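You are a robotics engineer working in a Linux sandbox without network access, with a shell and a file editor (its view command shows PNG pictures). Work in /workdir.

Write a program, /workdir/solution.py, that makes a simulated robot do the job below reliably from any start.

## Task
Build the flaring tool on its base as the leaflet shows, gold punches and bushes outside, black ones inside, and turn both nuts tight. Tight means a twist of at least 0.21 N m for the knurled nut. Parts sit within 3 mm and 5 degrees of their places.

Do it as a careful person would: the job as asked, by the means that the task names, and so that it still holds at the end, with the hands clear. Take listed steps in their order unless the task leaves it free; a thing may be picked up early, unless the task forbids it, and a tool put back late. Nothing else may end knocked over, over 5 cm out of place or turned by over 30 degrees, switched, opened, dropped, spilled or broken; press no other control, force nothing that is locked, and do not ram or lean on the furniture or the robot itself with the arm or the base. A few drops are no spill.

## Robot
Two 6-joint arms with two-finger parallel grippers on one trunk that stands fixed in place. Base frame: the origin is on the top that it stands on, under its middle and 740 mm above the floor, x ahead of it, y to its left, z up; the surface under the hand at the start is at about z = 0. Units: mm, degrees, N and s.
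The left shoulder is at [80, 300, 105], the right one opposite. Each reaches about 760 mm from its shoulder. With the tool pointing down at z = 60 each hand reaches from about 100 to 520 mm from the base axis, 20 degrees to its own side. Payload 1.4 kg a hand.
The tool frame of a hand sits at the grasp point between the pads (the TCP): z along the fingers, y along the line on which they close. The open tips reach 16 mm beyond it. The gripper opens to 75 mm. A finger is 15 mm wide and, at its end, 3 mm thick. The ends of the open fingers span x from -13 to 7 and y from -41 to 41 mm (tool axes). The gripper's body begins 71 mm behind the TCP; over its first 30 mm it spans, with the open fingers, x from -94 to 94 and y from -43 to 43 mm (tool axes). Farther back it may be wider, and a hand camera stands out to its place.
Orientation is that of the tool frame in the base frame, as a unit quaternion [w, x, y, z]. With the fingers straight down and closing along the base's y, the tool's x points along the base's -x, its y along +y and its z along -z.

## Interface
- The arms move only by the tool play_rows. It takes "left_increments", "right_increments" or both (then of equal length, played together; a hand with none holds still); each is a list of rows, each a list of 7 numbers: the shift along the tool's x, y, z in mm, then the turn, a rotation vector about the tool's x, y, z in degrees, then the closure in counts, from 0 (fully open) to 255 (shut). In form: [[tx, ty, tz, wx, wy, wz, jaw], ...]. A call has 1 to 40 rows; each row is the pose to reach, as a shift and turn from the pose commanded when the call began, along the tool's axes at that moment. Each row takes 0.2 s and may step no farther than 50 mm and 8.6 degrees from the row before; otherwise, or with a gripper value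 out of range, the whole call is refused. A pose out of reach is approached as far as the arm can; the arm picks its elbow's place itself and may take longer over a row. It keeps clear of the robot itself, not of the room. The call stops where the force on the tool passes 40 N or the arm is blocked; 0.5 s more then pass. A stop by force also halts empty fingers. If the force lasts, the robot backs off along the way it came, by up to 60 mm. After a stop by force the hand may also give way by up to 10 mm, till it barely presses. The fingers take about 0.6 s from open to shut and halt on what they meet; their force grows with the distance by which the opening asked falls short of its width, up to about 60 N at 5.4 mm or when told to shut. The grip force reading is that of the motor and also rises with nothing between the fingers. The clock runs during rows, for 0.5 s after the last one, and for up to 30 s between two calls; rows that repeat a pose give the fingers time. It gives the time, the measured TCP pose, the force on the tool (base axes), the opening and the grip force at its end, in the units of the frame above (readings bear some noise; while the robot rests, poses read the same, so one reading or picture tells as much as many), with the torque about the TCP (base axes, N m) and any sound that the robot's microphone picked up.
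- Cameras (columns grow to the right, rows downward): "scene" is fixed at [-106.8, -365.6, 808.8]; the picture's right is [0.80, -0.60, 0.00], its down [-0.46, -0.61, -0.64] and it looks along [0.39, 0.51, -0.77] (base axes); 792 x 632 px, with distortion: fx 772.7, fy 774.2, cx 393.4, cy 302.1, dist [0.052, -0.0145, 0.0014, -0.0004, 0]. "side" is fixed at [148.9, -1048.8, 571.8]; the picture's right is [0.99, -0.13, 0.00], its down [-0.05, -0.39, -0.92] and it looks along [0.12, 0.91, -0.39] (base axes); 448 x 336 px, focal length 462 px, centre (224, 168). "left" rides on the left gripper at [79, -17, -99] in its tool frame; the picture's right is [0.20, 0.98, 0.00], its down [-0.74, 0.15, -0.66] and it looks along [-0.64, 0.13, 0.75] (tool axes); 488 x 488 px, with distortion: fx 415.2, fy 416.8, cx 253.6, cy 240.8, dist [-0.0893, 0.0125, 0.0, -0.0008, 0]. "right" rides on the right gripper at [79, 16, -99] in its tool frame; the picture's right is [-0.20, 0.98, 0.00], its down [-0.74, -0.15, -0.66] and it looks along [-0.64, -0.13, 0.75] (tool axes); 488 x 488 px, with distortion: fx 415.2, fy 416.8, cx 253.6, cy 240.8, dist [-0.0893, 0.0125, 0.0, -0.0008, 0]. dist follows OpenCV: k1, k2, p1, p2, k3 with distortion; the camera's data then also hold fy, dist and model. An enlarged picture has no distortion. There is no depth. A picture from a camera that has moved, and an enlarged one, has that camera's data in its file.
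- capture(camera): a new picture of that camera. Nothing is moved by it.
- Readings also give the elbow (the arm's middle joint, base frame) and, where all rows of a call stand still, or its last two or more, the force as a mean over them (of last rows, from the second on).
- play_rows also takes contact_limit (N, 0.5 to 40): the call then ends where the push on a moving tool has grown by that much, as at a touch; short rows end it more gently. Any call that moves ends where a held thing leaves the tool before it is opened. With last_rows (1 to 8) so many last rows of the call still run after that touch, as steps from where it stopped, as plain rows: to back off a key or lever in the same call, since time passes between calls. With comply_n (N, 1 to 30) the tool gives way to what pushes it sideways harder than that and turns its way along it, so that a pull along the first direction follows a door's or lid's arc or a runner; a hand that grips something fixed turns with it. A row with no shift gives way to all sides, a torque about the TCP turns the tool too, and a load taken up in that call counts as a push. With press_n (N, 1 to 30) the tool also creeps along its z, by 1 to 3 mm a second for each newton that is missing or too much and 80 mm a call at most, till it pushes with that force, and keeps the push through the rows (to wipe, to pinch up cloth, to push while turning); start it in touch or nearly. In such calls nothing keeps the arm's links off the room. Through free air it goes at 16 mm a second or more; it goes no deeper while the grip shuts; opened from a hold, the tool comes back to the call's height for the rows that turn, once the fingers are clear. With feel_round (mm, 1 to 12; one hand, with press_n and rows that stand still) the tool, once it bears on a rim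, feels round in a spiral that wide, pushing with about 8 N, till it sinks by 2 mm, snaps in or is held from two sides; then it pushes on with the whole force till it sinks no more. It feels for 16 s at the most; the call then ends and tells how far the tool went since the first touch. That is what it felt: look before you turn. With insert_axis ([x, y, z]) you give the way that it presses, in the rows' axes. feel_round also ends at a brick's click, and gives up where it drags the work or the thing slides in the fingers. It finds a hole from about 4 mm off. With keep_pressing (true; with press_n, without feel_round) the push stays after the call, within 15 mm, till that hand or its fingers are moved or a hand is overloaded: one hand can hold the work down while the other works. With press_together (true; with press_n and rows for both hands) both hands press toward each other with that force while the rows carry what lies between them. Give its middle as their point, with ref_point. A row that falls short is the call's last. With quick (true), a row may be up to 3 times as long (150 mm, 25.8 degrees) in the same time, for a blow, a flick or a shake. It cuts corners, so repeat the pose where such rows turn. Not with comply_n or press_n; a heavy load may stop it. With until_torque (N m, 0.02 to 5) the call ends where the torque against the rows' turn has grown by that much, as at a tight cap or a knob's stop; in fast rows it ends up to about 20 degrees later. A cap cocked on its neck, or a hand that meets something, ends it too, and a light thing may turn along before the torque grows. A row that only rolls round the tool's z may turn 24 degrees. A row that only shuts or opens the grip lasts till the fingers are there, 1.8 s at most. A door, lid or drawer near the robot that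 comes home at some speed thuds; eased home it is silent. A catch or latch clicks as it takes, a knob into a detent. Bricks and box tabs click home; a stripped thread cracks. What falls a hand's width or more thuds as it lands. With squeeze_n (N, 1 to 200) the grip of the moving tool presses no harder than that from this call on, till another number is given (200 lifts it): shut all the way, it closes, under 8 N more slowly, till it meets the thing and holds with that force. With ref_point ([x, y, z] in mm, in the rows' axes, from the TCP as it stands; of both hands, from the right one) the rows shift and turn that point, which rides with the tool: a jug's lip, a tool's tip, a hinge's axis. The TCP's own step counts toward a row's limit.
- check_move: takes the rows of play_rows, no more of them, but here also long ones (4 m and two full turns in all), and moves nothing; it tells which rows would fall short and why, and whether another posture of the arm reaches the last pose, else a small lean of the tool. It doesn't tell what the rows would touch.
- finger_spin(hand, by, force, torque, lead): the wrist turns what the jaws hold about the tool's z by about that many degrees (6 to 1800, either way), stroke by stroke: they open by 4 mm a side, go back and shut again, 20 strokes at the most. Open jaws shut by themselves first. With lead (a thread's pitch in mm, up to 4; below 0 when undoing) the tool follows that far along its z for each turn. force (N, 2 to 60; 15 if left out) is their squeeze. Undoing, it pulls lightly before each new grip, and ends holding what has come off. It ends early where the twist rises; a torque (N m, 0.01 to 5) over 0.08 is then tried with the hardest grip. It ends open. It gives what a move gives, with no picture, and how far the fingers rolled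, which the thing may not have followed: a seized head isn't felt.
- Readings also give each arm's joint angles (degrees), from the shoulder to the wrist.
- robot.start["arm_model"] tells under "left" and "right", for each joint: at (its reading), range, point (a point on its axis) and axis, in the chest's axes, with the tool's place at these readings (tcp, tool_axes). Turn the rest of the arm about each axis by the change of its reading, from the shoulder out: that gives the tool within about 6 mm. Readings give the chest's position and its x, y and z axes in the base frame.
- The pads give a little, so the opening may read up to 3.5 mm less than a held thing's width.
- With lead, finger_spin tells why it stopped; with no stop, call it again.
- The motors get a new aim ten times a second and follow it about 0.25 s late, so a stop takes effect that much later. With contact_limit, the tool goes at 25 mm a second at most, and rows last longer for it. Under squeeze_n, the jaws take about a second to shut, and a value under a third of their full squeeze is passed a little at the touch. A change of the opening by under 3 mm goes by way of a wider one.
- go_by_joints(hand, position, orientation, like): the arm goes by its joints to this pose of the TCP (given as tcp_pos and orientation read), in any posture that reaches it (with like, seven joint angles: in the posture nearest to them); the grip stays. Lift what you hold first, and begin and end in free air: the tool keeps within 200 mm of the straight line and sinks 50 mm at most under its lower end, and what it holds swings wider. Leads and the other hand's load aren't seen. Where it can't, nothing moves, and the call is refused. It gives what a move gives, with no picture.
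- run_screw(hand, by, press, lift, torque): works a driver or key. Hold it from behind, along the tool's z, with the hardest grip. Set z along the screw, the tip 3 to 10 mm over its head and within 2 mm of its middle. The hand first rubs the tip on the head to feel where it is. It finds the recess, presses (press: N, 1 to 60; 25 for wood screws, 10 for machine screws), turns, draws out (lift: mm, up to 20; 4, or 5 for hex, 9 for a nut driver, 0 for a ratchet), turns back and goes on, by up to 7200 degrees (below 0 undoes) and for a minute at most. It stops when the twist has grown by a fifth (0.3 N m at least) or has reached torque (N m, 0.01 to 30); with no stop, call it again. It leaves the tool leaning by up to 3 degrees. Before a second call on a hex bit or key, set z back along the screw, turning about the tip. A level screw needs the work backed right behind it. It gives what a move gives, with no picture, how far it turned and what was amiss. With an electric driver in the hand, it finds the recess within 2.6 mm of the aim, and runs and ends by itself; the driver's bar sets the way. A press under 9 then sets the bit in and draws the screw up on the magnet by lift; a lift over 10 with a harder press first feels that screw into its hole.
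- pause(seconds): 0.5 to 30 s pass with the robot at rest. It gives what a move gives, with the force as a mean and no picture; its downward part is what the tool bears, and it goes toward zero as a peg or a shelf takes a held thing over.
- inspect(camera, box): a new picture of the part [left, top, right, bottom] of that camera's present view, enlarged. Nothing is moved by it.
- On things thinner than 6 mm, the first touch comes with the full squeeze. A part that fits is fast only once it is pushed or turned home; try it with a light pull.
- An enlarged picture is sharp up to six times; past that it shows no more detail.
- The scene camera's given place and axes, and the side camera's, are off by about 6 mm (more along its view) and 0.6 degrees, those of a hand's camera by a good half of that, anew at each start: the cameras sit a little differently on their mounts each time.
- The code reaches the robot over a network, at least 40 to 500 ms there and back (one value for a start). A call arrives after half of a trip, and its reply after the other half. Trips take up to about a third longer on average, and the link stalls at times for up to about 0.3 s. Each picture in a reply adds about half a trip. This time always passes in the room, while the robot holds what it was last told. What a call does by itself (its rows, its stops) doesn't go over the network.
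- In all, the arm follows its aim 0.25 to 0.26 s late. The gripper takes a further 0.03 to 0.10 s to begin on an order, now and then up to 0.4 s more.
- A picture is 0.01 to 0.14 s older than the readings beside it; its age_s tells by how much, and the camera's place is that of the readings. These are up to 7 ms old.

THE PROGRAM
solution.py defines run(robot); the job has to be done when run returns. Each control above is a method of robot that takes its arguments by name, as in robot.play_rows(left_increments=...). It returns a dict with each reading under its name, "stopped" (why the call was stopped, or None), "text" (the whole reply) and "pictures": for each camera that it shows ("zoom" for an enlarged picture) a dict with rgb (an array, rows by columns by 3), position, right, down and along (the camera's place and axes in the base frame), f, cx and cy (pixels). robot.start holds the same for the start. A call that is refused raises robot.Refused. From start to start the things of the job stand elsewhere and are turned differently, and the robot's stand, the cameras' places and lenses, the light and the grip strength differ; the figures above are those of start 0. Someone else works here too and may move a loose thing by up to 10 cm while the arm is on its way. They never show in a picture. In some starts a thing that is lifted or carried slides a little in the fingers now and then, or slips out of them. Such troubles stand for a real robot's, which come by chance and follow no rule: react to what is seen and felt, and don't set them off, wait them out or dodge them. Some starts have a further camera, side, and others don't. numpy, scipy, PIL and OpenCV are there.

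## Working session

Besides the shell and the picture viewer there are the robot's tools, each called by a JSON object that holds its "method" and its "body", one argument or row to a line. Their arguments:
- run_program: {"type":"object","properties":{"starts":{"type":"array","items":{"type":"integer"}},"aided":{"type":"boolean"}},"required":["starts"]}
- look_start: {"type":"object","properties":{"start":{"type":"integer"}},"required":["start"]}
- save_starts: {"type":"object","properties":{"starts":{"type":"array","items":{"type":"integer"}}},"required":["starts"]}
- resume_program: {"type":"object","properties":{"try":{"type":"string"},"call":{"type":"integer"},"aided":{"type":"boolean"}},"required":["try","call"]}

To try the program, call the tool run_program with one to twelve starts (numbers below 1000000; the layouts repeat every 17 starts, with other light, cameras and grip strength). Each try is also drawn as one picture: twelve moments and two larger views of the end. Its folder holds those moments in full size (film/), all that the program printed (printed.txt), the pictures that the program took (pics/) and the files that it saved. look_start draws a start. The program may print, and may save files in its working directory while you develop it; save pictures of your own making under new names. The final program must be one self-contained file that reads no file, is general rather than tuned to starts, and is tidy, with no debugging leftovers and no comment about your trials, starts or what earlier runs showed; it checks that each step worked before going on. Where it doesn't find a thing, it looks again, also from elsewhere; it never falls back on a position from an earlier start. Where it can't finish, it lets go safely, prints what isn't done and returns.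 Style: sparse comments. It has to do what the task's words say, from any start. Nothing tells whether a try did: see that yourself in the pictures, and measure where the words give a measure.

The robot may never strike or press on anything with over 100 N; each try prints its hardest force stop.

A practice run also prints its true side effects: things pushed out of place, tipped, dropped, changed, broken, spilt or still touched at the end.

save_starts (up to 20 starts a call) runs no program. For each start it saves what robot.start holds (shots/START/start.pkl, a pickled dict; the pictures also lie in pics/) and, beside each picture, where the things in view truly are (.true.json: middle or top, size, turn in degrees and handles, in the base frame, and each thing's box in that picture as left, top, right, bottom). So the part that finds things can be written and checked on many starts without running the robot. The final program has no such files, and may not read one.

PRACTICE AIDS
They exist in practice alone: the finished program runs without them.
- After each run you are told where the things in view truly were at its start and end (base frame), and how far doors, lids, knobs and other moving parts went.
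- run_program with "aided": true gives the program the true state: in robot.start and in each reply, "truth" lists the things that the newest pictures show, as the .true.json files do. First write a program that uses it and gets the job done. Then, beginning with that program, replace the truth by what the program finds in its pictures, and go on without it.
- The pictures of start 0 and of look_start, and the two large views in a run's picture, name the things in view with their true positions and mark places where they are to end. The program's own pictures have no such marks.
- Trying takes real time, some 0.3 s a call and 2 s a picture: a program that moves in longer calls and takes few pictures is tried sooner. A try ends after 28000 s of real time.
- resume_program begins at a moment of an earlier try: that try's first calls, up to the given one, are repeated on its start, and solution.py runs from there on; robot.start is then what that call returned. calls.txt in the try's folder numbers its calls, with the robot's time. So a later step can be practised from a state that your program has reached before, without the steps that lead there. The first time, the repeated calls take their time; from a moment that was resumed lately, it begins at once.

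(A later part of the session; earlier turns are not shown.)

```bash
cd /workdir; cat src/d_arm.py src/b_shapes.py
```

```text
from c_vision import *


# ---------------------------------------------------------------- the arms

JOINT_LO, JOINT_HI = np.array([-100, -70, 18, -86, -80, -116]), np.array([100, 110, 165, 86.5, 80, 116])
SHOULDER, UPPER_ARM, FOREARM, CRANK, WRIST, TOOL = 20.1, 263.7, 252.1, 13.73, 73.4, (44.0, 0.0, 166.3)
TIP, FULL_OPEN = 16.0, 75.0
TIPS = np.array([0, 0, TIP])
# Sections of a finger: z, least x, thickness.
FINGER = np.array([(16, -5, 2.8), (6, -14.5, 4.8), (-10, -29, 7.6), (-25, -43, 14), (-42, -63, 21),
                   (-51, -93, 26), (-62, -93, 26)])
FINGER_FRONT = 5.5


def finger_spheres():
    rows = []
    for z in (15.6, 12, 6, 0, -8, -16, -25, -34, -42, -51, -60):
        back, thick = (np.interp(-z, -FINGER[:, 0], FINGER[:, k]) for k in (1, 2))
        margin = 0.4 + (15.6 - z) * 0.05
        for x in np.linspace(back, FINGER_FRONT, int((FINGER_FRONT - back) / (4 + margin * 2)) + 2):
            rows += [(x, y, z, margin) for y in np.linspace(margin * 0.8, thick, 2 + int(thick / 13))]
    return np.array(rows)


def body_spheres(side):
    rows = [(x, y, -73, 14) for x in np.linspace(-83, -3, 8) for y in np.linspace(-34, 34, 7)]
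    rows += [(-44, 0, z, 36) for z in (-105, -130)] + [(-44, y, -166, 42) for y in (-15, 15)]
    rows += [(87, -18 * side, -107, 21)] + [(x, -0.2 * x * side, -120, 14) for x in (0, 20, 40, 60, 75)]
    return np.array(rows, float)


FINGER_SPHERES = finger_spheres()
LINK_SPHERES = {1: [(0, 0, z, 52) for z in (60, 130, 200, 264)],
                2: [(-60, 0, z, 50) for z in (30, 90, 150, 200, 245)] + [(0, 0, 0, 52)],
                3: [(0, 0, 30, 42), (-45, 0, 73, 42), (45, 0, 73, 42)]}


class Trouble(Exception):
    """A step that did not work and may be tried again."""


def chain(q):
    """The frames of the links and of the tool, seen from the arm's own base."""
    q = np.moveaxis(np.asarray(q, float), -1, 0)
    crank = np.radians(CRANK)
    L = [turn(2, q[0]) @ shift(x=SHOULDER)]
    L.append(L[0] @ turn(1, q[1]))
    L.append(L[1] @ shift(z=UPPER_ARM) @ turn(1, q[2]))
    L.append(L[2] @ shift(-FOREARM * np.sin(crank), 0, FOREARM * np.cos(crank)) @ turn(1, q[3]))
    L.append(L[3] @ shift(z=WRIST) @ turn(0, q[4]))
    return L + [L[4] @ turn(2, q[5]) @ shift(*TOOL)]


def unchain(T):
    W = T[..., :3, 3] - T[..., :3, :3] @ TOOL
    yaw = heading(W)
    R = turn(2, -yaw) @ T
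    pitch = np.arctan2(R[..., 0, 2], R[..., 2, 2]) % (2 * np.pi)
    r = np.hypot(W[..., 0], W[..., 1]) - SHOULDER - WRIST * np.sin(pitch)
    z = W[..., 2] - WRIST * np.cos(pitch)
    bent = np.arccos(np.clip((r * r + z * z - UPPER_ARM ** 2 - FOREARM ** 2) / (2 * UPPER_ARM * FOREARM), -1, 1))
    q1 = np.degrees(np.arctan2(r, z) - np.arctan2(FOREARM * np.sin(bent), UPPER_ARM + FOREARM * np.cos(bent)))
    q2 = np.degrees(bent) + CRANK
    return np.stack([yaw, q1, q2, np.degrees(pitch) - q1 - q2, -np.degrees(np.arcsin(R[..., 1, 2].clip(-1, 1))),
                     np.degrees(np.arctan2(R[..., 1, 0], R[..., 1, 1]))], -1)


def paced(path, step, degrees):
    """Rows through waypoints in joint space, easing in and out."""
    def between(t):
        return np.stack([np.interp(t, np.arange(len(path)), q) for q in path.T], -1)

    at = np.linspace(0, len(path) - 1, 1 + max(60, 3 * len(path)))
    T = chain(between(at))[-1]
    d = twist(inv(T[:-1]) @ T[1:])
    rows = np.r_[0, np.cumsum(np.maximum(norm(d[:, :3], axis=1) / step, norm(d[:, 3:], axis=1) / degrees) + 1e-9)]
    n = int(rows[-1] + 0.95) + 1
    pace = np.minimum(1, 0.55 * np.minimum(np.arange(1, n + 1), np.arange(n, 0, -1)))
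    return list(between(np.interp(np.cumsum(pace) / pace.sum() * rows[-1], rows, at)))


def jaw_counts(width):
    return int(round(255 * (1 - np.clip(width / FULL_OPEN, 0, 1))))


class Arm:
    """Joint angles and poses are true ones, but for aim and read, which are as the motors count them.

    errors: six joint offsets, four sags, shift and turn of the camera, tilt and shift of the base.
    failures: poses of the tool at which a step went wrong.
    """

    def __init__(self, robot, name):
        self.robot, self.name, self.side = robot, name, 1 if name == "left" else -1
        self.axis = np.array([60.0, 300.0 * self.side, 105.0])
        self.jaw, self.held, self.grasp, self.load, self.failures = 0, None, None, None, []
        self.take(robot.start)
        self.lose_track()
        picture = robot.start["pictures"][name]
        self.lens = np.array([picture["f"], picture["cx"], picture["cy"], len(picture["rgb"])])
        self.given_mount = inv(shift(*self.axis) @ chain(self.read)[-1]) @ camera_pose(picture)
        self.errors = np.zeros(21)
        self.body = body_spheres(self.side)
        self.rest = np.array([42.0 * self.side, -35, 115, 76, 0, 0])

    def take(self, reply):
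        self.reply = reply
        R = Rotation.from_quat(np.roll(reply[self.name + "_orientation"], -1)).as_matrix()
        self.read = unchain(frame(R, reply[self.name + "_tcp_pos"] - self.axis))

    @property
    def width(self):
        return self.reply[self.name + "_width"]

    @property
    def mount(self):
        about_tips = shift(z=TIP) @ from_twist(np.r_[0, 0, 0, self.errors[13:16]]) @ shift(z=-TIP)
        return about_tips @ shift(*self.errors[10:13]) @ self.given_mount

    @property
    def stand(self):
        return from_twist(np.r_[self.axis + self.errors[18:], self.errors[16:18], 0])

    @property
    def q(self):
        return self.read + self.bend(self.read)

    @property
    def pose(self):
        return self.links(self.q)[-1]

    def links(self, q):
        stand = self.stand
        return [stand @ T for T in chain(q)]

    def solve(self, T):
        return unchain(inv(self.stand) @ T)

    def slack(self, q):
        """Degrees left to the nearest joint limit."""
        q = q - self.errors[:6] - np.r_[0, self.errors[6:10], 0] * (0, 8, 4, 0, 0, 0)
        return np.minimum(q - JOINT_LO, JOINT_HI - q).min(-1)

    def gravity(self, q):
        L = chain(q)
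        at = [T[..., :3, 3] for T in L]
        masses = [(1.4, (at[1] + at[2]) / 2), (1.0, (at[2] + at[3]) / 2), (0.8, (at[3] + at[4]) / 2),
                  (0.8, at[4] + 70 * L[5][..., :3, 2])]
        return np.stack([sum(m * (np.cross(p - at[j], -0.00981 * UP) * L[j][..., :3, int(j < 4)]).sum(-1)
                             for m, p in masses[j - 1:]) for j in range(1, 5)], -1)

    def bend(self, q):
        """True less read joint angles: an offset and a sag under the arm's weight."""
        out = np.zeros(np.shape(q)) + self.errors[:6]
        out[..., 1:5] += self.errors[6:10] * self.gravity(q)
        return out

    def as_read(self, q):
        return q - self.bend(q - self.bend(q))

    def hand_spheres(self, width):
        half = FINGER_SPHERES + (0, width / 2, 0, 0)
        return np.concatenate([half, half * (1, -1, 1, 1), self.body])

    def hand_hulls(self, T):
        hulls = [apply(T, grid((-94, 8), (-46, 46), (-68, -85)).T)]
        for sign, (a, b) in itertools.product((-1, 1), zip(FINGER, FINGER[1:])):
            hulls.append(apply(T, [(x, sign * (self.width / 2 + y), z) for z, back, thick in (a, b)
                                   for x in (back, FINGER_FRONT) for y in (0, thick)]))
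        return hulls

    def hand_solids(self, T):
        parts = [box((-94, -46, -85), (8, 46, -62))]
        for sign, (a, b) in itertools.product((-1, 1), zip(FINGER, FINGER[1:])):
            near, far = sorted((sign * self.width / 2, sign * (self.width / 2 + b[2])))
            parts.append(box((b[1], near, b[0]), (FINGER_FRONT, far, a[0])))
        return [s.moved(T) for s in parts]

    def solids(self, margin=0.0, parked=False):
        L = self.links(self.rest if parked else self.q)
        at = [T[:3, 3] for T in L]
        knee = apply(L[2], (-60, 0, 0))
        parts = [rod(self.axis * (1, 1, 0), self.axis + 40 * UP, 58), rod(at[1], apply(L[1], (0, 0, 310)), 52),
                 rod(knee - 40 * L[2][:3, 2], at[3] + 35 * L[2][:3, 2], 52),
                 box((-88, -45, -35), (88, 45, 110)).moved(L[3]),
                 box((-96, -66, -170), (10, 66, -20)).moved(L[5]), box((-45, -50, -25), (9, 50, 17)).moved(L[5]),
                 box((0, -34, -130), (104, 34, -90)).moved(L[5])]
        return [Solid(s.T, s.half + margin, s.rounded) for s in parts]

    def gaps(self, q, solids, width, load=None, brush=0.0):
        """Clearance of the arm and its load at each row of joint angles; the fingertips may brush the table."""
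        L = self.links(q)
        S = self.hand_spheres(width) if load is None else np.concatenate([self.hand_spheres(width), load])
        P = [apply(L[5], S[:, :3])] + [apply(L[k], np.array(v)[:, :3]) for k, v in LINK_SPHERES.items()]
        radii = np.concatenate([S[:, 3]] + [np.array(v)[:, 3] for v in LINK_SPHERES.values()])
        gap = clearance(np.concatenate(P, 1), radii, solids, floor=-brush * (radii < 1.7))
        folded = q[:, 2] > 110
        L = chain(q[folded] - self.errors[:6])
        own = apply(inv(L[1]) @ L[5], S[:, :3])
        own[..., 2] -= own[..., 2].clip(-60, UPPER_ARM)
        gap[folded] = np.minimum(gap[folded], (norm(own, axis=2) - S[:, 3]).min(1) - 57)
        return gap

    def play(self, aims, **options):
        """Sends rows; returns why the arm stopped, if it did."""
        for first in range(0, len(aims), 40):
            part = np.array(aims[first:first + 40])
            rows = twist(inv(chain(self.aim)[-1]) @ chain(part)[-1]).round(3).tolist()
            self.take(self.robot.play_rows(**{self.name + "_increments": [r + [self.jaw] for r in rows]}, **options))
            stopped = self.reply["stopped"] or ("out of reach" in self.reply["text"] and "out of reach")
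            if stopped:
                self.aim = self.stopped_at(np.concatenate([[self.aim], part]), stopped)
                return stopped
            self.aim = part[-1]
        return None

    def stopped_at(self, aims, why):
        """A stop at a touch leaves the command on the rows' line; any other leaves it near the reading."""
        q = np.concatenate([np.linspace(a, b, 12) for a, b in zip(aims, aims[1:])])
        miss = norm(apply(chain(q)[-1], TIPS[None])[:, 0] - apply(chain(self.read)[-1], TIPS), axis=1)
        if "contact" in why and miss.min() < 6:
            self.doubt[:3, :3] += 0.5 * np.eye(3)
            return q[miss.argmin()]
        self.lose_track()
        return self.aim

    def lose_track(self):
        self.aim, self.doubt = self.read, np.diag([9.0] * 3 + [0.6] * 3)
        self.doubt_at = chain(self.aim)[-1][:3, 3]

    def resync(self):
        """After a free move: weighs the reading against the pose that is believed to be commanded."""
        A, R = chain(self.aim)[-1], chain(self.read)[-1]
        lever = np.eye(6)
        lever[:3, 3:] = np.radians(np.cross(np.eye(3), A[:3, 3] - self.doubt_at)).T
        about = shift(*A[:3, 3])
        miss = twist(inv(about) @ R @ inv(A) @ about)
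        doubt = lever @ self.doubt @ lever.T + np.diag([0.01 + 20 * (norm(miss[:3]) > 8)] * 3 + [0.0005] * 3)
        gain = doubt @ inv(doubt + np.diag([3.0] * 3 + [0.25] * 3))
        self.aim = unchain(about @ from_twist(gain @ miss) @ inv(about) @ A)
        self.doubt, self.doubt_at = doubt - gain @ doubt, A[:3, 3]

    def follow(self, path, step=44.0, hold=1, degrees=7.6, **options):
        aims = paced(np.concatenate([[self.aim], self.as_read(np.array(path))]), step, degrees)
        return self.play(aims + aims[-1:] * hold, **options)

    def cruise(self, way, solids, hold):
        """Goes from corner to corner of a route, the slower the nearer it passes something."""
        aims = [self.aim]
        for a, b in zip(way, way[1:]):
            speed = np.interp(self.gaps(np.linspace(a, b, 60), solids, self.width, self.load), (2, 11), (0.25, 1))
            aims += paced(np.array([aims[-1], self.as_read(b)]), 44 * speed, 7.6 * speed)
            aims += aims[-1:]
        return self.play(aims[1:] + aims[-1:] * (hold - 1))

    def creep(self, poses, trim, **options):
        """Steps through free air, adding to trim what the joints fall short by."""
        for goal in self.as_read(self.solve(poses)):
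            if self.play([goal + trim], **options):
                break
            trim[:] = np.clip(trim + 0.6 * np.clip(goal - self.read, -0.6, 0.6), -1.5, 1.5)

    def line(self, T, start=None):
        start = self.pose if start is None else start
        d = twist(inv(start) @ T)
        n = int(max(norm(d[:3]) / 10, norm(d[3:]) / 4)) + 1
        return self.solve(np.array([start @ from_twist(d * (k + 1) / n) for k in range(n)]))

    def slide(self, T, step=12.0, **options):
        return self.follow(self.line(T), step, 0, **options)

    def settle(self, T, within=0.5, tries=6):
        """Nudges the fingertips to a pose; the joints stick, so each nudge adds what is still missing."""
        goal = self.as_read(self.solve(T))
        nudge = np.zeros(6)
        for _ in range(tries):
            miss = norm((apply(self.pose, TIPS) - apply(T, TIPS)) * (1, 1, 0.6))
            if miss < within:
                break
            if miss > 8 or abs(goal + nudge - self.aim).max() > 3:
                self.slide(T, 5)
            else:
                nudge = np.clip(nudge + 0.6 * (goal - self.read), -0.8, 0.8)
                self.play([goal + nudge] * 2)

    def set_jaws(self, width, **options):
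        self.jaw = jaw_counts(width)
        return self.play([self.aim], **options)

    def look(self, box=None):
        if box is None:
            picture = self.robot.capture(camera=self.name)["pictures"][self.name]
        else:
            picture = self.robot.inspect(camera=self.name, box=[int(v) for v in box])["pictures"]["zoom"]
        return self.view_of(picture)

    def look_at(self, thing, margin=12.0):
        """A picture that is enlarged as far as the thing allows."""
        camera = self.pose @ self.mount
        P = apply(inv(camera) @ thing.T, thing.shape.hull)
        uv = P[:, :2] / np.maximum(P[:, 2:], 20) * self.lens[0] + self.lens[1:3]
        side = max(np.ptp(uv, axis=0).max() + 2 * margin * self.lens[0] / norm(P.mean(0)), 170)
        if side > 0.75 * self.lens[3]:
            return self.look()
        corner = np.clip((uv.min(0) + uv.max(0) - side) / 2, 0, self.lens[3] - side)
        return self.look(np.r_[corner, corner + side])

    def view_of(self, picture):
        self.read = unchain(shift(*-self.axis) @ camera_pose(picture) @ inv(self.given_mount))
        view = View(picture)
        view.arm, view.read = self, self.read
        self.repose(view)
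        view.mask = cv2.dilate(view.paint(self.hand_hulls(view.tool)), np.ones((3, 3)),
                               iterations=int(1 + view.f[0] / 200))
        return view

    def repose(self, view):
        view.tool = self.links(view.read + self.bend(view.read))[-1]
        view.T = view.tool @ self.mount
from a_geo import *


# ---------------------------------------------------------------- the parts

class Shape:
    """Boxes, turned bodies (x, y, profile of radius and height), holes (x, y, z, radius, chamfer), printed lines."""

    def __init__(self, name, colour, boxes=(), turned=(), holes=(), lines=(), pitch=0.25):
        self.name, self.colour, self.pitch, self.holes = name, colour, pitch, holes
        self.solids = [box(lo, hi) for lo, hi in boxes]
        self.barrels = []
        edges = []
        for lo, hi in boxes:
            for k, si, sj in itertools.product(range(3), (0, 1), (0, 1)):
                i, j = (k + 1) % 3, (k + 2) % 3
                t = np.arange(lo[k] + 1, hi[k] - 1, pitch)
                P = np.zeros((len(t), 3))
                P[:, k], P[:, i], P[:, j] = t, (lo, hi)[si][i], (lo, hi)[sj][j]
                e = np.eye(3)
                edges.append(np.stack(np.broadcast_arrays(P, e[k], e[i] * (2 * si - 1), e[j] * (2 * sj - 1)), 1))
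        for x, y, profile in turned:
            p = np.array(profile, float)
            d = unit(np.diff(p, axis=0))
            for k in range(1, len(p) - 1):
                if d[k - 1, 0] * d[k, 1] > d[k - 1, 1] * d[k, 0]:
                    edges.append(self.circle(x, y, *p[k], (d[k - 1, 1], -d[k - 1, 0]), (d[k, 1], -d[k, 0])))
                else:
                    edges.append(self.circle(x, y, *p[k], *[(1, 0)] * 2))
            for k in range(1, len(p) - 2):
                (r, z0), (r1, z1) = p[k], p[k + 1]
                if r == r1 and z1 - z0 > 2:
                    self.barrels.append((x, y, r, z0, z1))
                    self.solids.append(rod((x, y, p[k - 1, 1]), (x, y, p[k + 2, 1]), r))
        for x, y, z, r, chamfer in holes:
            edges.append(self.circle(x, y, r + chamfer, z, (0, 1), (0, 1)))
            if chamfer:
                edges.append(self.circle(x, y, r, z - chamfer, (-0.6, 0.8), (-0.6, 0.8)))
        for a, b in np.array(lines, float):
            P = np.linspace(a, b, int(norm(b - a) / pitch))
            edges.append(np.stack(np.broadcast_arrays(P, unit(b - a), UP, UP), 1))
        self.edges = np.concatenate(edges)
        self.hull = np.concatenate([s.corners() for s in self.solids])
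        self.lo, self.hi = self.hull.min(0), self.hull.max(0)
        self.round, self.width = not boxes, 2 * self.hi[1]

    def circle(self, x, y, r, z, *normals):
        a = np.arange(0, 2 * np.pi, self.pitch / r)
        e = np.stack([np.cos(a), np.sin(a), 0 * a], 1)
        return np.stack([e * r + (x, y, z), np.cross(UP, e)] + [e * u + UP * v for u, v in normals], 1)

    def outline(self, eye, spacing):
        """Points and tangents of the edges that face an eye."""
        E = self.edges[::max(1, round(spacing / self.pitch))]
        sight = unit(eye - E[:, 0])
        E = E[((E[:, 2:] * sight[:, None]).sum(-1) > 0.03).any(1)]
        P, tangent = [E[:, 0]], [E[:, 1]]
        for x, y, r, z0, z1 in self.barrels:
            far, z = np.hypot(eye[0] - x, eye[1] - y), np.arange(z0 + 0.5, z1 - 0.3, spacing)
            for a in np.arctan2(eye[1] - y, eye[0] - x) + np.arccos(min(r / far, 1)) * np.array([-1, 1]):
                P.append(np.stack(np.broadcast_arrays(x + r * np.cos(a), y + r * np.sin(a), z), 1))
                tangent.append(np.tile(UP, (len(z), 1)))
        return np.concatenate(P), np.concatenate(tangent)


def pin(name, colour, side, grip, bore=(), shank=0):
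    """A turned part; side lists radius and height from the bottom up, grip is where the jaws take it."""
    top = side[-1][1]
    shape = Shape(name, colour, turned=[(0, 0, [(0, 0)] + side + [(0, top)])], holes=[(0, 0, top, *bore)] if bore else [])
    shape.grip, shape.shank = grip, shank
    shape.spheres = np.c_[shape.hull[::2] * (0.95, 0.95, 1), np.full(len(shape.hull) // 2, 1.5)]
    return shape


def plate(name, colour, size, holes, turned=()):
    x, y, z = size
    shape = Shape(name, colour, [((-x / 2, -y / 2, 0), (x / 2, y / 2, z))], turned,
                  [(s * u, 0, z, r, 0.9) for u, r in holes for s in (-1, 1)], pitch=0.5)
    shape.grip = z / 2
    shape.spheres = grid(np.linspace(3 - x / 2, x / 2 - 3, int(x / 10)), np.linspace(3 - y / 2, y / 2 - 3, 5),
                         [4.5], [5]).T
    return shape


POST, PIN, OUTER, INNER, POST_TOP = 80, 50, 33, 11, 117
BASE = plate("base", "black", (200, 90, 22), [(PIN, 5.15)],
             [(s * POST, 0, [(0, 22), (7, 22), (7, 97), (5, 98.8), (5, 114.5), (4, POST_TOP), (0, POST_TOP)])
              for s in (-1, 1)])
DIE_PLATE = plate("die plate", "steel", (120, 40, 14), [(PIN, 5.15), (OUTER, 5.15), (INNER, 5.15)])
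PUNCH_PLATE = plate("punch plate", "red", (196, 44, 14), [(POST, 7.3), (OUTER, 4.15), (INNER, 4.15)])
BACKING_PLATE = plate("backing plate", "steel", (196, 44, 8), [(POST, 7.3)])
DOWEL = pin("dowel", "steel", [(3.85, 0), (5, 1.15), (5, 38.85), (3.85, 40)], 32, shank=16)
COLLAR = pin("collar", "gold", [(14, 0), (14, 9.5), (13.5, 10)], 5.5, (7.25, 0.9))
SPRING = pin("spring", "blue", [(12.5, 0), (12.5, 2.2), (12, 2.2), (12, 35.8), (12.5, 35.8), (12.5, 38)], 27, (7.5, 0))
NUT = pin("nut", "black", [(10.4, 0), (10.4, 5), (15.6, 5), (15.6, 16)], 10.5, (5.2, 0.9))
BUSH = {c: pin(c + " bush", c, [(4.2, 0), (5, 0.8), (5, 13), (7, 13), (7, 22.2), (6.2, 23)], 18.5, (1.3, 0), 13)
        for c in ("gold", "black")}
PUNCH = {c: pin(c + " punch", c, [(0.5, 0), (1.5, 1.9), (1.5, 12.3), (2.6, 12.3), (4, 13.5), (4, 30), (6, 30),
                                  (6, 39.2), (5.2, 40)], 35, shank=30) for c in ("gold", "black")}
GUIDE = pin("guide post", "steel", [(7, 0), (7, 97)], 58)
PLATES = [DIE_PLATE, PUNCH_PLATE, BACKING_PLATE]
PINS = [DOWEL, COLLAR, SPRING, NUT, *BUSH.values(), *PUNCH.values()]
BOARD = Shape("board", "wood", [((-104, -104, 0), (104, 104, 35))], pitch=0.5,
              turned=[(x, s * y, [(0, 35), (r, 35), (r, 40), (r - 1, 41), (0, 41)])
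                      for x, y, r in ((26, 26, 6), (78, 26, 6), (78, 78, 4)) for s in (-1, 1)],
              holes=[(-26, y, 35, 4.2, 0.9) for y in (-78, -26, 26, 78)] + [(26, y, 35, 5.2, 0.9) for y in (-78, 78)])
BOARD_STOCK = ([(BUSH["gold" if y > 0 else "black"], -78, y, 22) for y in (-78, -26, 26, 78)]
               + [(shape, x, s * y, 35) for shape, x, y in ((COLLAR, 26, 26), (SPRING, 78, 26), (NUT, 78, 78))
                  for s in (-1, 1)])
RACK = Shape("rack", "wood", [((-118, -105, 0), (118, 105, 11))] + [((-118, y - 6, 11), (118, y + 6, 22)) for y in (-25, 25)],
             pitch=0.5)
LEAFLET = Shape("leaflet", "paper", [((0, -209, -2), (298, 209, 0))], pitch=1.0,
                lines=[((8, y, 0), (268, y, 0)) for y in (-199, -100, 0, 100, 199)]
                + [((x, -199, 0), (x, 199, 0)) for x in (8, 95, 182, 268)])
LEAFLET_SLANT = turn(1, -60.5)


class Thing:
    staged = 0

    def __init__(self, shape, T, on=None):
        self.shape, self.T, self.on = shape, T, on

    @property
    def centre(self):
        return apply(self.T, (self.shape.lo + self.shape.hi) / 2)

    def solids(self):
        return [s.moved(self.T) for s in self.shape.solids]


def lies(shape, T):
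    return shape.round and abs(T[2, 2]) < 0.94


def solids_of(things):
    return [s for t in things for s in t.solids()]
```

```bash
cd /workdir; cat src/g_find.py; cat src/c_vision.py
```

```text
from f_calib import *


# ---------------------------------------------------------------- finding things

TABLE = np.array([(40.0, 720.0), (-640.0, 720.0)])


def colour_map(view, colour):
    """Where the picture has this colour, judged against the table's colour in the same camera."""
    if not hasattr(view, "shades"):
        c = np.log((cv2.GaussianBlur(view.rgb.astype(np.float32), (0, 0), 0.9) + 4) / (view.white + 4))
        view.shades = c.mean(2), c[..., 0] - c[..., 1], c[..., 1] - c[..., 2]
    light, red, yellow = view.shades
    if colour == "gold":
        return (yellow > 0.36) & (red > -0.1) & (red < 0.45)
    if colour == "red":
        return (red > 0.28) & (yellow < 0.1)
    if colour == "blue":
        return (yellow < -0.36) & (red + yellow < -0.6) & (light > -1.1)
    if colour == "black":
        return (light < -0.72) & (yellow < 0.12) & (red < 0.2) & (red + yellow > -0.75)
    if colour == "wood":
        return (red > 0.07) & (red < 0.3) & (yellow > 0.08) & (yellow < 0.45)
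    if colour == "steel":
        return (red + 1.5 * yellow - 0.2 * np.maximum(light, 0) < -0.2) & (light > -0.65) & (red + yellow > -0.6)
    table = (abs(red) < 0.09) & (yellow < 0.1) & (yellow - 0.3 * np.maximum(light, 0) > -0.11) & (light > -0.7)
    return table if colour == "table" else ~table & ~colour_map(view, "wood")


def sample(view, image, P):
    """The image's value where each point falls, 0 where it cannot be seen."""
    uv = view.project(P)
    ok = view.shows(uv, 1)
    out = np.zeros(ok.shape, np.float32)
    u, v = np.round(uv[ok]).astype(int).T
    out[ok] = image[v, u]
    return out


def colour_share(view, thing, others=()):
    """How much of what can be seen of a thing has its colour."""
    hulls = [s.corners() for s in thing.solids()[:None if thing.shape.round else 1]]
    if thing.shape is DOWEL and abs(thing.T[2, 2]) > 0.8:
        hulls = [H[H[:, 2] > thing.centre[2]] for H in hulls]
    v, u = np.nonzero(view.paint(hulls) > view.mask)
    pick = slice(None, None, len(u) // 300 + 1)
    u, v = u[pick], v[pick]
    P = view.eye + view.ray(np.stack([u, v], 1)) * (norm(thing.centre - view.eye) - thing.shape.hi[1])
    seen = colour_map(view, thing.shape.colour)[v, u][~hidden(P, view.eye, others)]
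    return seen.sum() / max(len(seen), 1)


def seen_share(view, thing, others=()):
    P = apply(thing.T, thing.shape.edges[::len(thing.shape.edges) // 60, 0])
    return (view.shows(view.project(P)) & ~hidden(P + 3 * unit(view.eye - P), view.eye, others, 1.0)).mean()


def looks_right(view, fit, others, least):
    """Steel may glare, so the colour is not asked for where a whole plate fits well."""
    thing = Thing(fit.things[0].shape, fit.T)
    return colour_share(view, thing, others) > least or (
        thing.shape in PLATES and fit.support > 0.68 and seen_share(view, thing, others) > 0.7)


def outline_guesses(view, shape, known, count):
    """The level poses at which a plate's top best meets edges in the picture, redrawn as if seen from above."""
    reach, top, found = 200 if view.arm else 400, shape.hi[2], []
    middle = view.ground(view.size * (0.5, 0.4 if view.arm else 0.5), top)
    blank = np.zeros((2 * reach, 2 * reach, 3))
    above = View({"f": 8000, "cx": reach, "cy": reach, "rgb": blank}, shift(*middle) @ shift(z=1e4) @ DOWN)
    poses = shift(*middle[:2]) @ turn(2, np.arange(0, 180, 3))
    outlines = [visible_edges(above, [Thing(shape, T)])[1:] for T in poses]
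    uv = np.float32(view.project(above.ground(np.moveaxis(np.indices(above.size)[::-1], 0, -1), top)))
    above.rgb = cv2.remap(view.rgb, uv, None, cv2.INTER_LINEAR)
    taken = view.mask | view.cover(t for t in known if t.shape is not RACK)
    above.mask = cv2.dilate(cv2.remap(taken, uv, None, cv2.INTER_NEAREST, borderValue=1), np.ones((5, 5)))
    peaks = [(votes, shift(*(above.ground(above.c + d, top) - middle)) @ T)
             for T, outline in zip(poses, outlines) for votes, d in best_shifts(above, *outline, reach, count)]
    for _, T in sorted(peaks, key=lambda p: -p[0]):
        if len(found) < count and all(norm((T - other)[:3, 3]) > 12 for other in found):
            found.append(T)
            yield T


def slab_guesses(view, shape, z, known, count):
    """The level poses, with the underside at z, at which a big thing's top best covers its colour."""
    lo, hi = shape.solids[0].corners().min(0), shape.solids[0].corners().max(0)
    x, y = grid(np.linspace(lo[0] + 5, hi[0] - 5, 10), np.linspace(lo[1] + 5, hi[1] - 5, 5))
    inner = np.stack([x, y, np.full_like(x, hi[2])], 1)
    rim = (abs(x - x.mean()) > np.ptp(x) / 2.01, abs(y) > np.ptp(y) / 2.01)
    outer = np.concatenate([inner[rim[k]] + 15 * np.sign(inner[rim[k]] - inner.mean(0)) * np.eye(3)[k] for k in (0, 1)])
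    image = colour_map(view, shape.colour) * np.float32(2) - 1
    image[view.cover(t for t in known if t.shape.colour == shape.colour or t.shape is LEAFLET) > 0] = -1
    if shape is RACK:
        image[view.cover(t for t in known if t.shape in PLATES) > 0] = 0
    if shape is LEAFLET:
        x, y = grid(np.arange(470, 680, 10), np.arange(-350, 400, 12))
        inner = grid((4, 40, 90, 140), np.linspace(-203, 203, 16), [0]).T
        outer = np.concatenate([apply(inv(LEAFLET_SLANT), grid([-12], np.linspace(-200, 200, 14), [0]).T),
                                grid((10, 30, 50, 70), (-238, -222, 222, 238), [0]).T])
        turns = turn(2, np.arange(-15, 16, 2.5)) @ LEAFLET_SLANT
    else:
        x, y = grid(*(np.arange(*span, hi[1] / 13 + 3) for span in TABLE))
        near = cv2.dilate(np.where(view.mask, 0, image), np.ones((7, 7)))
        ok = np.sum([sample(view, near, np.stack([x + u, y + v, 0 * x + z + hi[2]], 1)) > 0
                     for u, v in grid((-0.6, 0, 0.6), (-0.6, 0, 0.6)).T * hi[1]], 0) > 2
        x, y, turns = x[ok], y[ok], turn(2, np.arange(0, 360 if shape is BOARD else 180, 5))
    terms = [(image, inner), (-image, outer)]
    if shape is BOARD:
        terms += [(colour_map(view, colour) * np.float32(1.5),
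                   np.concatenate([grid((u - 5, u + 5), (v - 5, v + 5), [w + part.hi[2] - 3]).T
                                   for part, u, v, w in BOARD_STOCK if part.colour == colour]))
                  for colour in ("gold", "blue", "black")]
    at = np.stack([x, y, 0 * x + z], 1)
    score = np.array([sum(sample(view, values, at[:, None] + apply(R, P)).mean(1) for values, P in terms) for R in turns])
    found = []
    while len(found) < count and score.size and score.max() > 0.4:
        k, i = np.unravel_index(score.argmax(), score.shape)
        found += [shift(*at[i]) @ turns[k] @ R for R in turn(2, [0, 90] if shape is RACK else [0])]
        score[:, norm(at - at[i], axis=1) < (60 if shape is BOARD else 30)] = -2
    return found


def stocked(board):
    return [Thing(shape, board.T @ shift(x, y, z), board) for shape, x, y, z in BOARD_STOCK]


def find_slab(view, shape, known):
    """The best place of a big thing in a view, with its worth."""
    others, loose, found = solids_of(known), shape in PLATES, [(0.0, None)]
    for T in itertools.chain(slab_guesses(view, shape, 12 * loose, known, 6),
                             outline_guesses(view, shape, known, 3) if loose else ()):
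        thing = Thing(shape, T)
        fit = Fit(view, [thing] + (stocked(thing) if shape is BOARD else []),
                  (12, 12, 10, 6, 5, 3) if loose else (12, 12, 5, 0.7, 0.7, 3), others,
                  T[:3, :3] if loose else np.eye(3), 5, 16 if loose else 40, spins(UP, 4.5), 2)
        thing.T = fit.T
        log('      slab', shape.name, thing.centre, round(fit.support, 2), round(colour_share(view, thing, others), 2), round(seen_share(view, thing), 2))
        if seen_share(view, thing) > 0.35 and looks_right(view, fit, others, 0.35):
            found.append((fit.support, thing))
        if found[-1][0] > 0.8:
            break
    return max(found, key=lambda f: f[0])


def floor_under(P, supports):
    z = np.zeros(P.shape[:-1])
    for s in supports:
        over = (abs(s.local(P))[..., :2] < s.half[:2]).all(-1)
        z = np.maximum(z, over * (s.T[2, 3] + s.half[2]))
    return z


def skin(shape, spacing):
    """Points on a shape's edges and barrels."""
    P = [shape.edges[::max(1, round(spacing / shape.pitch)), 0]]
    for x, y, r, z0, z1 in shape.barrels:
        a, z = grid(np.arange(8) * np.pi / 4, np.arange(z0, z1, spacing))
        P.append(np.stack([x + r * np.cos(a), y + r * np.sin(a), z], 1))
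    return np.concatenate(P)


def height_above(shape, T, supports):
    P = apply(T, skin(shape, 3))
    return (P[..., 2] - floor_under(P, supports)).min(-1)


def resting_tilts(shape):
    if shape in PUNCH.values():
        return 83, 180
    if shape in BUSH.values():
        return 0, 82, 90, 180
    return (0, 90, 180) if shape is NUT else (0, 90)


def pin_guesses(view, shape, blob, corner, supports):
    """Poses of a turned part whose silhouette best matches a blob, with how well they do."""
    v, u = np.nonzero(blob)
    uv = np.array([u.mean(), v.mean()]) + corner
    middle = (shape.lo + shape.hi) / 2
    near = [s for s in supports if min(s.distance(view.ground(uv, z)) for z in (10, 40)) < 22]
    levels = {0} | {round(s.T[2, 3] + s.extent[2]) for s in near}
    stances = [(tilt, level, 0.1 * (tilt == 180)) for tilt in resting_tilts(shape) for level in levels]
    stances += [(0, level - shape.shank, 0.05) for level in levels if 0 < shape.shank < level]
    stances += [(tilt, 0, 0.12) for tilt in (35, 50, 65, 115, 135) if near and shape.hi[2] > 20]
    found = []
    for tilt, level, odd in stances:
        for R in turn(2, np.arange(0, 360, 15) if tilt % 180 else [0]) @ turn(1, tilt):
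            hulls = [apply(R, s.corners() - middle) for s in shape.solids]
            low = min(H[:, 2].min() for H in hulls)
            for cut in (-20, 3, 18) if shape is DOWEL and tilt == 0 else [-99]:
                part = [np.maximum(H, (-99, -99, cut)) for H in hulls]
                lump = np.average([H.mean(0) for H in part], 0, [s.half[0] * s.half[2] for s in shape.solids])
                centre = view.ground(uv, level - low + lump[2]) - lump
                canvas = np.zeros(blob.shape, np.uint8)
                for H in part:
                    outline = cv2.convexHull(np.int32((view.project(H + centre) - corner) * 4))
                    cv2.fillConvexPoly(canvas, outline, 1, shift=2)
                overlap = (canvas & blob).sum() / (canvas | blob).sum()
                found.append((overlap - odd, tilt, level, shift(*centre) @ R @ shift(*-middle)))
    found.sort(key=lambda f: -f[0])
    out = []
    for overlap, tilt, level, T in found[:60]:
        if overlap > max(0.25, found[0][0] - 0.25) and sum(o[1:3] == (tilt, level) for o in out) < 2:
            if level not in levels or -8 < height_above(shape, T, near) < 3:
                out.append((overlap, tilt, level, T))
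    return [(overlap, T) for overlap, _, _, T in out[:5]]


def blobs(view, colour, blank):
    """Patches of one colour, each as a cut-out mask, the cut-out's corner and its area in square mm."""
    image = np.uint8(colour_map(view, colour) & (blank == 0) & (view.mask == 0))
    image = cv2.morphologyEx(image, cv2.MORPH_CLOSE, np.ones((3, 3)))
    count, labels, stats, centres = cv2.connectedComponentsWithStats(image)
    for k in range(1, count):
        x, y, w, h, pixels = stats[k]
        scale = view.scale(view.ground(centres[k], 10))
        if pixels > 10 and 25 < pixels / scale ** 2 < 1800 and max(w, h) < 60 * scale:
            pad = int(20 * scale)
            blob = np.pad(np.uint8(labels[y:y + h, x:x + w] == k), pad)
            cv2.fillPoly(blob, cv2.findContours(blob, cv2.RETR_EXTERNAL, cv2.CHAIN_APPROX_NONE)[0], 1)
            yield blob, np.array([x - pad, y - pad]), view.ground(centres[k], 10)


def find_pins(view, shapes, known):
    """The turned parts of these shapes that a view shows besides the known things, each with its worth."""
    others, found = solids_of(known), []
    supports = solids_of(t for t in known if not t.shape.round and t.shape is not LEAFLET)
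    bores = [rod(apply(t.T, (x, y, z - 1)), apply(t.T, (x, y, z)), r + 2) for t in known for x, y, z, r, _ in t.shape.holes]
    for colour in sorted({shape.colour for shape in shapes}):
        alike = [t for t in known if t.shape.colour == colour or t.shape.round or t.shape is LEAFLET]
        covered = solids_of(alike) + bores + solids_of(t for t in known if t.shape is BASE)[1:]
        blank = view.paint([Solid(s.T, s.half + 2, s.rounded).corners() for s in covered])
        for blob, corner, at in blobs(view, colour, blank):
            if not ((TABLE[:, 0] < at[:2]) & (at[:2] < TABLE[:, 1])).all():
                continue
            fits = [(0.0, None)]
            for shape in (s for s in PINS if s.colour == colour):
                for overlap, T in pin_guesses(view, shape, blob, corner, supports):
                    lying = lies(shape, T)
                    fit = Fit(view, [Thing(shape, T)], (4, 4, 1, 1 + 2 * lying, 1 + 2 * lying, 8), others, reach=2,
                              search=6, tries=spins(UP, 8 * lying, 4), keep=2 - lying)
                    if fit.support > 0.45 and seen_share(view, Thing(shape, fit.T), others) > 0.6:
                        fits.append((fit.score + fit.support / 2 + overlap / 2, Thing(shape, fit.T)))
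            worth, thing = max(fits, key=lambda f: f[0])
            thing and log('      pin', thing.shape.name, thing.centre, round(worth, 2), 'tilt', round(angle(thing.T[:3, 2], UP)), round(heading(thing.T[:3, 2])))
            if worth > 0.75 and thing.shape in shapes:
                found.append((worth, thing))
    return found


def fit_tumbled(view, thing, others):
    """The pose of a turned part in a close view, however it may have come to rest."""
    shape = thing.shape
    poses = [shift(*thing.centre) @ turn(2, yaw) @ turn(1, tilt) @ shift(z=-shape.hi[2] / 2) for tilt in range(0, 181, 30)
             for yaw in np.arange(0, 360, 360 / (1 + int(11 * np.sin(np.radians(tilt)))))]
    return max((Fit(view, [Thing(shape, T)], (6, 6, 6, 15, 15, 15), others, reach=4, search=14, keep=1) for T in poses),
               key=lambda fit: fit.score * (fit.count > 60))
from b_shapes import *


# ---------------------------------------------------------------- pictures and model fitting

def camera_pose(picture):
    u, _, vt = np.linalg.svd(np.array([picture["right"], picture["down"], picture["along"]], float).T)
    return frame(u @ vt, picture["position"])


class View:
    def __init__(self, picture, T=None):
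        self.T = camera_pose(picture) if T is None else T
        self.f = np.array([picture["f"], picture.get("fy", picture["f"])])
        self.c = np.array([picture["cx"], picture["cy"]])
        self.dist, self.arm = picture.get("dist"), None
        self.rgb = np.asarray(picture["rgb"], np.uint8)
        self.size = np.array(self.rgb.shape[1::-1])
        self.mask = np.zeros(self.rgb.shape[:2], np.uint8)

    @property
    def eye(self):
        return self.T[:3, 3]

    def tone(self):
        return cv2.GaussianBlur(16 * np.sqrt(self.rgb.astype(np.float32) + 8), (0, 0), 0.7)

    def lens(self, x):
        if self.dist is not None:
            k1, k2, p1, p2, k3 = self.dist
            a, b = x[..., 0], x[..., 1]
            r = a * a + b * b
            k = 1 + np.minimum(r, 1.5) * (k1 + np.minimum(r, 1.5) * (k2 + r * k3))
            x = np.stack([a * k + 2 * p1 * a * b + p2 * (r + 2 * a * a),
                          b * k + 2 * p2 * a * b + p1 * (r + 2 * b * b)], -1)
        return x * self.f + self.c

    def project(self, P):
        X = (P - self.eye) @ self.T[:3, :3]
        return self.lens(np.clip(X[..., :2] / np.maximum(X[..., 2:], 1), -6, 6))

    def ray(self, uv):
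        x = (uv - self.c) / self.f
        for _ in range(6):
            x = x - (self.lens(x) - uv) / self.f
        return unit(np.concatenate([x, np.ones_like(x[..., :1])], -1) @ self.T[:3, :3].T)

    def ground(self, uv, z=0.0):
        d = self.ray(uv)
        return self.eye + d * (z - self.eye[2]) / np.minimum(d[..., 2:], -0.02)

    def scale(self, point):
        return self.f[0] / norm(point - self.eye)

    def shows(self, uv, border=3):
        ok = ((uv > border) & (uv < self.size - 1 - border)).all(-1)
        ok[ok] = self.mask[uv[ok, 1].astype(int), uv[ok, 0].astype(int)] == 0
        return ok

    def paint(self, hulls, canvas=None):
        """The silhouette of convex bodies, each given by its corners."""
        canvas = np.zeros_like(self.mask) if canvas is None else canvas
        for H in hulls:
            H = H[(H - self.eye) @ self.T[:3, 2] > 8]
            if len(H) > 2:
                cv2.fillConvexPoly(canvas, cv2.convexHull(np.int32(self.project(H) * 4)), 1, shift=2)
        return canvas

    def filled(self, other):
        """This view with its masked parts taken from another view of the same camera."""
        out = copy.copy(self)
        out.rgb, out.mask = np.where(self.mask[..., None], other.rgb, self.rgb), self.mask & other.mask
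        return out

    def cover(self, things):
        return self.paint([s.corners() for s in solids_of(things)])

    def profiles(self, uv, n, reach):
        s = np.arange(-reach - 1, reach + 1.01, 0.5)
        total = 0
        for side in (-1.5, 0, 1.5):
            at = np.float32(uv[:, None] + s[:, None] * n[:, None] + side * (n[:, None, ::-1] * (1, -1)))
            total = total + cv2.remap(self.tone, at[..., 0], at[..., 1], cv2.INTER_LINEAR,
                                      borderMode=cv2.BORDER_REPLICATE) / 3
        return s[1:-1], np.sqrt(((total[:, 2:] - total[:, :-2]) ** 2).mean(2))

    def edge_peaks(self, uv, n, reach):
        s, g = self.profiles(uv, n, np.ceil(reach) + 1)
        left, mid, right = g[:, :-2], g[:, 1:-1], g[:, 2:]
        peak = (mid >= left) & (mid > right) & (mid > 2)
        offset = s[1:-1] + 0.25 * (left - right) / np.minimum(left - 2 * mid + right, -1e-6)
        return np.where(peak, offset, 0), np.where(peak, mid / (mid + 6), 0)


def hidden(P, eye, solids, shrink=0.0):
    out = np.zeros(len(P), bool)
    if len(P):
        sight = unit(P - eye)
        axis = unit(sight.mean(0))
        cone = angle(sight, axis).max()
        for s in solids:
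            to = s.T[:3, 3] - eye
            if angle(to, axis) < cone + 90 * norm(s.half) / norm(to):
                out |= s.blocks(P, eye, shrink)
    return out


def visible_edges(view, things, others=(), pixels=4.0):
    spacing = pixels / view.scale(things[0].centre)
    P, tangent = [], []
    for t in things:
        p, d = t.shape.outline(apply(inv(t.T), view.eye), spacing)
        P.append(apply(t.T, p))
        tangent.append(d @ t.T[:3, :3].T)
    P, tangent = np.concatenate(P), np.concatenate(tangent)
    ok = view.shows(view.project(P))
    P, tangent = P[ok], tangent[ok]
    ok = ~hidden(P + unit(view.eye - P) * 1.2, view.eye, solids_of(things) + list(others), 0.3)
    P, tangent = P[ok], tangent[ok]
    uv = view.project(P)
    return P, uv, unit(view.project(P + 0.05 * tangent) - uv)[:, ::-1] * (-1, 1)


def balance(n):
    """Each edge's direction bin, and a weight that keeps long straight edges from outvoting the rest."""
    bins = np.round(heading(n) / 22.5).astype(int) % 8
    weight = (np.bincount(bins, minlength=8)[bins] + 4.0) ** -0.7
    return bins, weight / weight.sum()


def best_shifts(view, uv, n, reach, count):
    """The shifts of the picture, within reach, that lay most of these edges on edges."""
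    if not hasattr(view, "fields"):
        tone = cv2.GaussianBlur(view.tone, (0, 0), 1.2)
        gx, gy = cv2.Sobel(tone, -1, 1, 0) / 8, cv2.Sobel(tone, -1, 0, 1) / 8
        xx, xy, yy = (gx * gx).mean(2), (gx * gy).mean(2), (gy * gy).mean(2)
        view.fields = [np.where(view.mask, 0.1, (xx * c * c + 2 * xy * c * s + yy * s * s) ** 2 / (xx + yy + 6) ** 2)
                       .astype(np.float32)
                       for c, s in zip(np.cos(np.arange(8) * np.pi / 8), np.sin(np.arange(8) * np.pi / 8))]
    votes = np.zeros((2 * reach + 1,) * 2, np.float32)
    bins, weight = balance(n)
    for k in np.unique(bins):
        field, total = np.pad(view.fields[k], reach, constant_values=0.1), 0 * votes
        for u, v in np.round(uv[bins == k]).astype(int):
            total += field[v:v + 2 * reach + 1, u:u + 2 * reach + 1]
        votes += total * weight[bins == k][0]
    v, u = np.nonzero(votes >= cv2.dilate(votes, np.ones((7, 7))))
    return [(votes[v[k], u[k]], np.array([u[k], v[k]]) - reach) for k in np.argsort(-votes[v, u])[:count]]


class Fit:
    """Lays the edges of a rigid group of things on the edges in a view.

    spread is the prior spread (or covariance) of a shift and a turn along the given axes; reach is how
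    far (mm) the edges may be off. With search (mm), the best few shifts of some tries are each followed up.
    """

    def __init__(self, view, things, spread, others=(), axes=np.eye(3), reach=2.5, search=0.0, tries=(np.zeros(6),),
                 keep=3):
        self.view, self.things, self.others, self.pivot = view, things, others, frame(axes, things[0].centre)
        C = np.diag(np.square(spread, dtype=float)) if np.ndim(spread) == 1 else spread
        starts = self.coarse(search, tries, C[:3, :3], keep) if search else []
        results = [self.refine(x, inv(C), reach) for x in starts or [np.zeros(6)]]
        self.score, self.support, self.x, self.info, self.uv, self.like = max(
            results, key=lambda r: r[0] - 0.003 * r[2] @ inv(C) @ r[2])
        self.move, self.count, self.covariance = self.moved(self.x), len(self.like), inv(self.info + inv(C))
        self.T = self.move @ things[0].T

    def moved(self, x):
        return self.pivot @ from_twist(x) @ inv(self.pivot)

    def edges(self, x, pixels):
        D = self.moved(x)
        return visible_edges(self.view, [Thing(t.shape, D @ t.T) for t in self.things], self.others, pixels)

    def coarse(self, search, tries, C, keep):
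        view, found, starts = self.view, [], []
        for x in tries:
            P, uv, n = self.edges(x, 5)
            if len(P) > 5:
                centre = P.mean(0)
                J = (view.project(centre + self.pivot[:3, :3].T) - view.project(centre)).T
                gain = C @ J.T @ inv(J @ C @ J.T + 0.01 * np.eye(2))
                found += [(votes, x + np.r_[gain @ d, 0, 0, 0])
                          for votes, d in best_shifts(view, uv, n, int(search * view.scale(centre)) + 1, keep)]
        found.sort(key=lambda f: -f[0])
        for votes, x in found:
            if len(starts) < keep and votes > 0.6 * found[0][0] and all(norm(x - s) > 2 for s in starts):
                starts.append(x)
        return starts

    def refine(self, x, prior, reach):
        view, F = self.view, self.pivot
        scale = view.scale(F[:3, 3])
        for shrink in (1, 0.6, 0.35, 0.15, 0):
            P, uv, n = self.edges(x, 4)
            if not len(P):
                return 0.0, 0.0, x, np.zeros((6, 6)), uv, np.zeros(0)
            width = max(reach * shrink * scale, 1.3, 0.2 * scale)
            offset, strength = view.edge_peaks(uv, n, width)
            P = apply(inv(F @ from_twist(x)), P)
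            at = [(view.project(apply(F @ from_twist(x + d), P)) * n).sum(1) for d in np.eye(7, 6, -1) * 0.01]
            J, first = (np.array(at[1:]) - at[0]).T / 0.01, x
            for _ in range(4):
                error = offset - (J @ (x - first))[:, None]
                like = strength * np.exp(-2 * (error / width) ** 2)
                pick = np.arange(len(P)), like.argmax(1)
                weight = like[pick] / (4 + width ** 2 / 2)
                info = (J.T * weight) @ J
                x = x + np.linalg.solve(info + prior, J.T @ (weight * error[pick]) - prior @ x)
        weight = balance(n)[1]
        return weight @ like[pick], weight @ (like[pick] > 0.15), x, info, uv, like[pick]


def spins(axis, most, step=1.5):
    return [np.r_[0, 0, 0, a * unit(axis)] for a in np.linspace(-most, most, 1 + 2 * int(most / step))]
```

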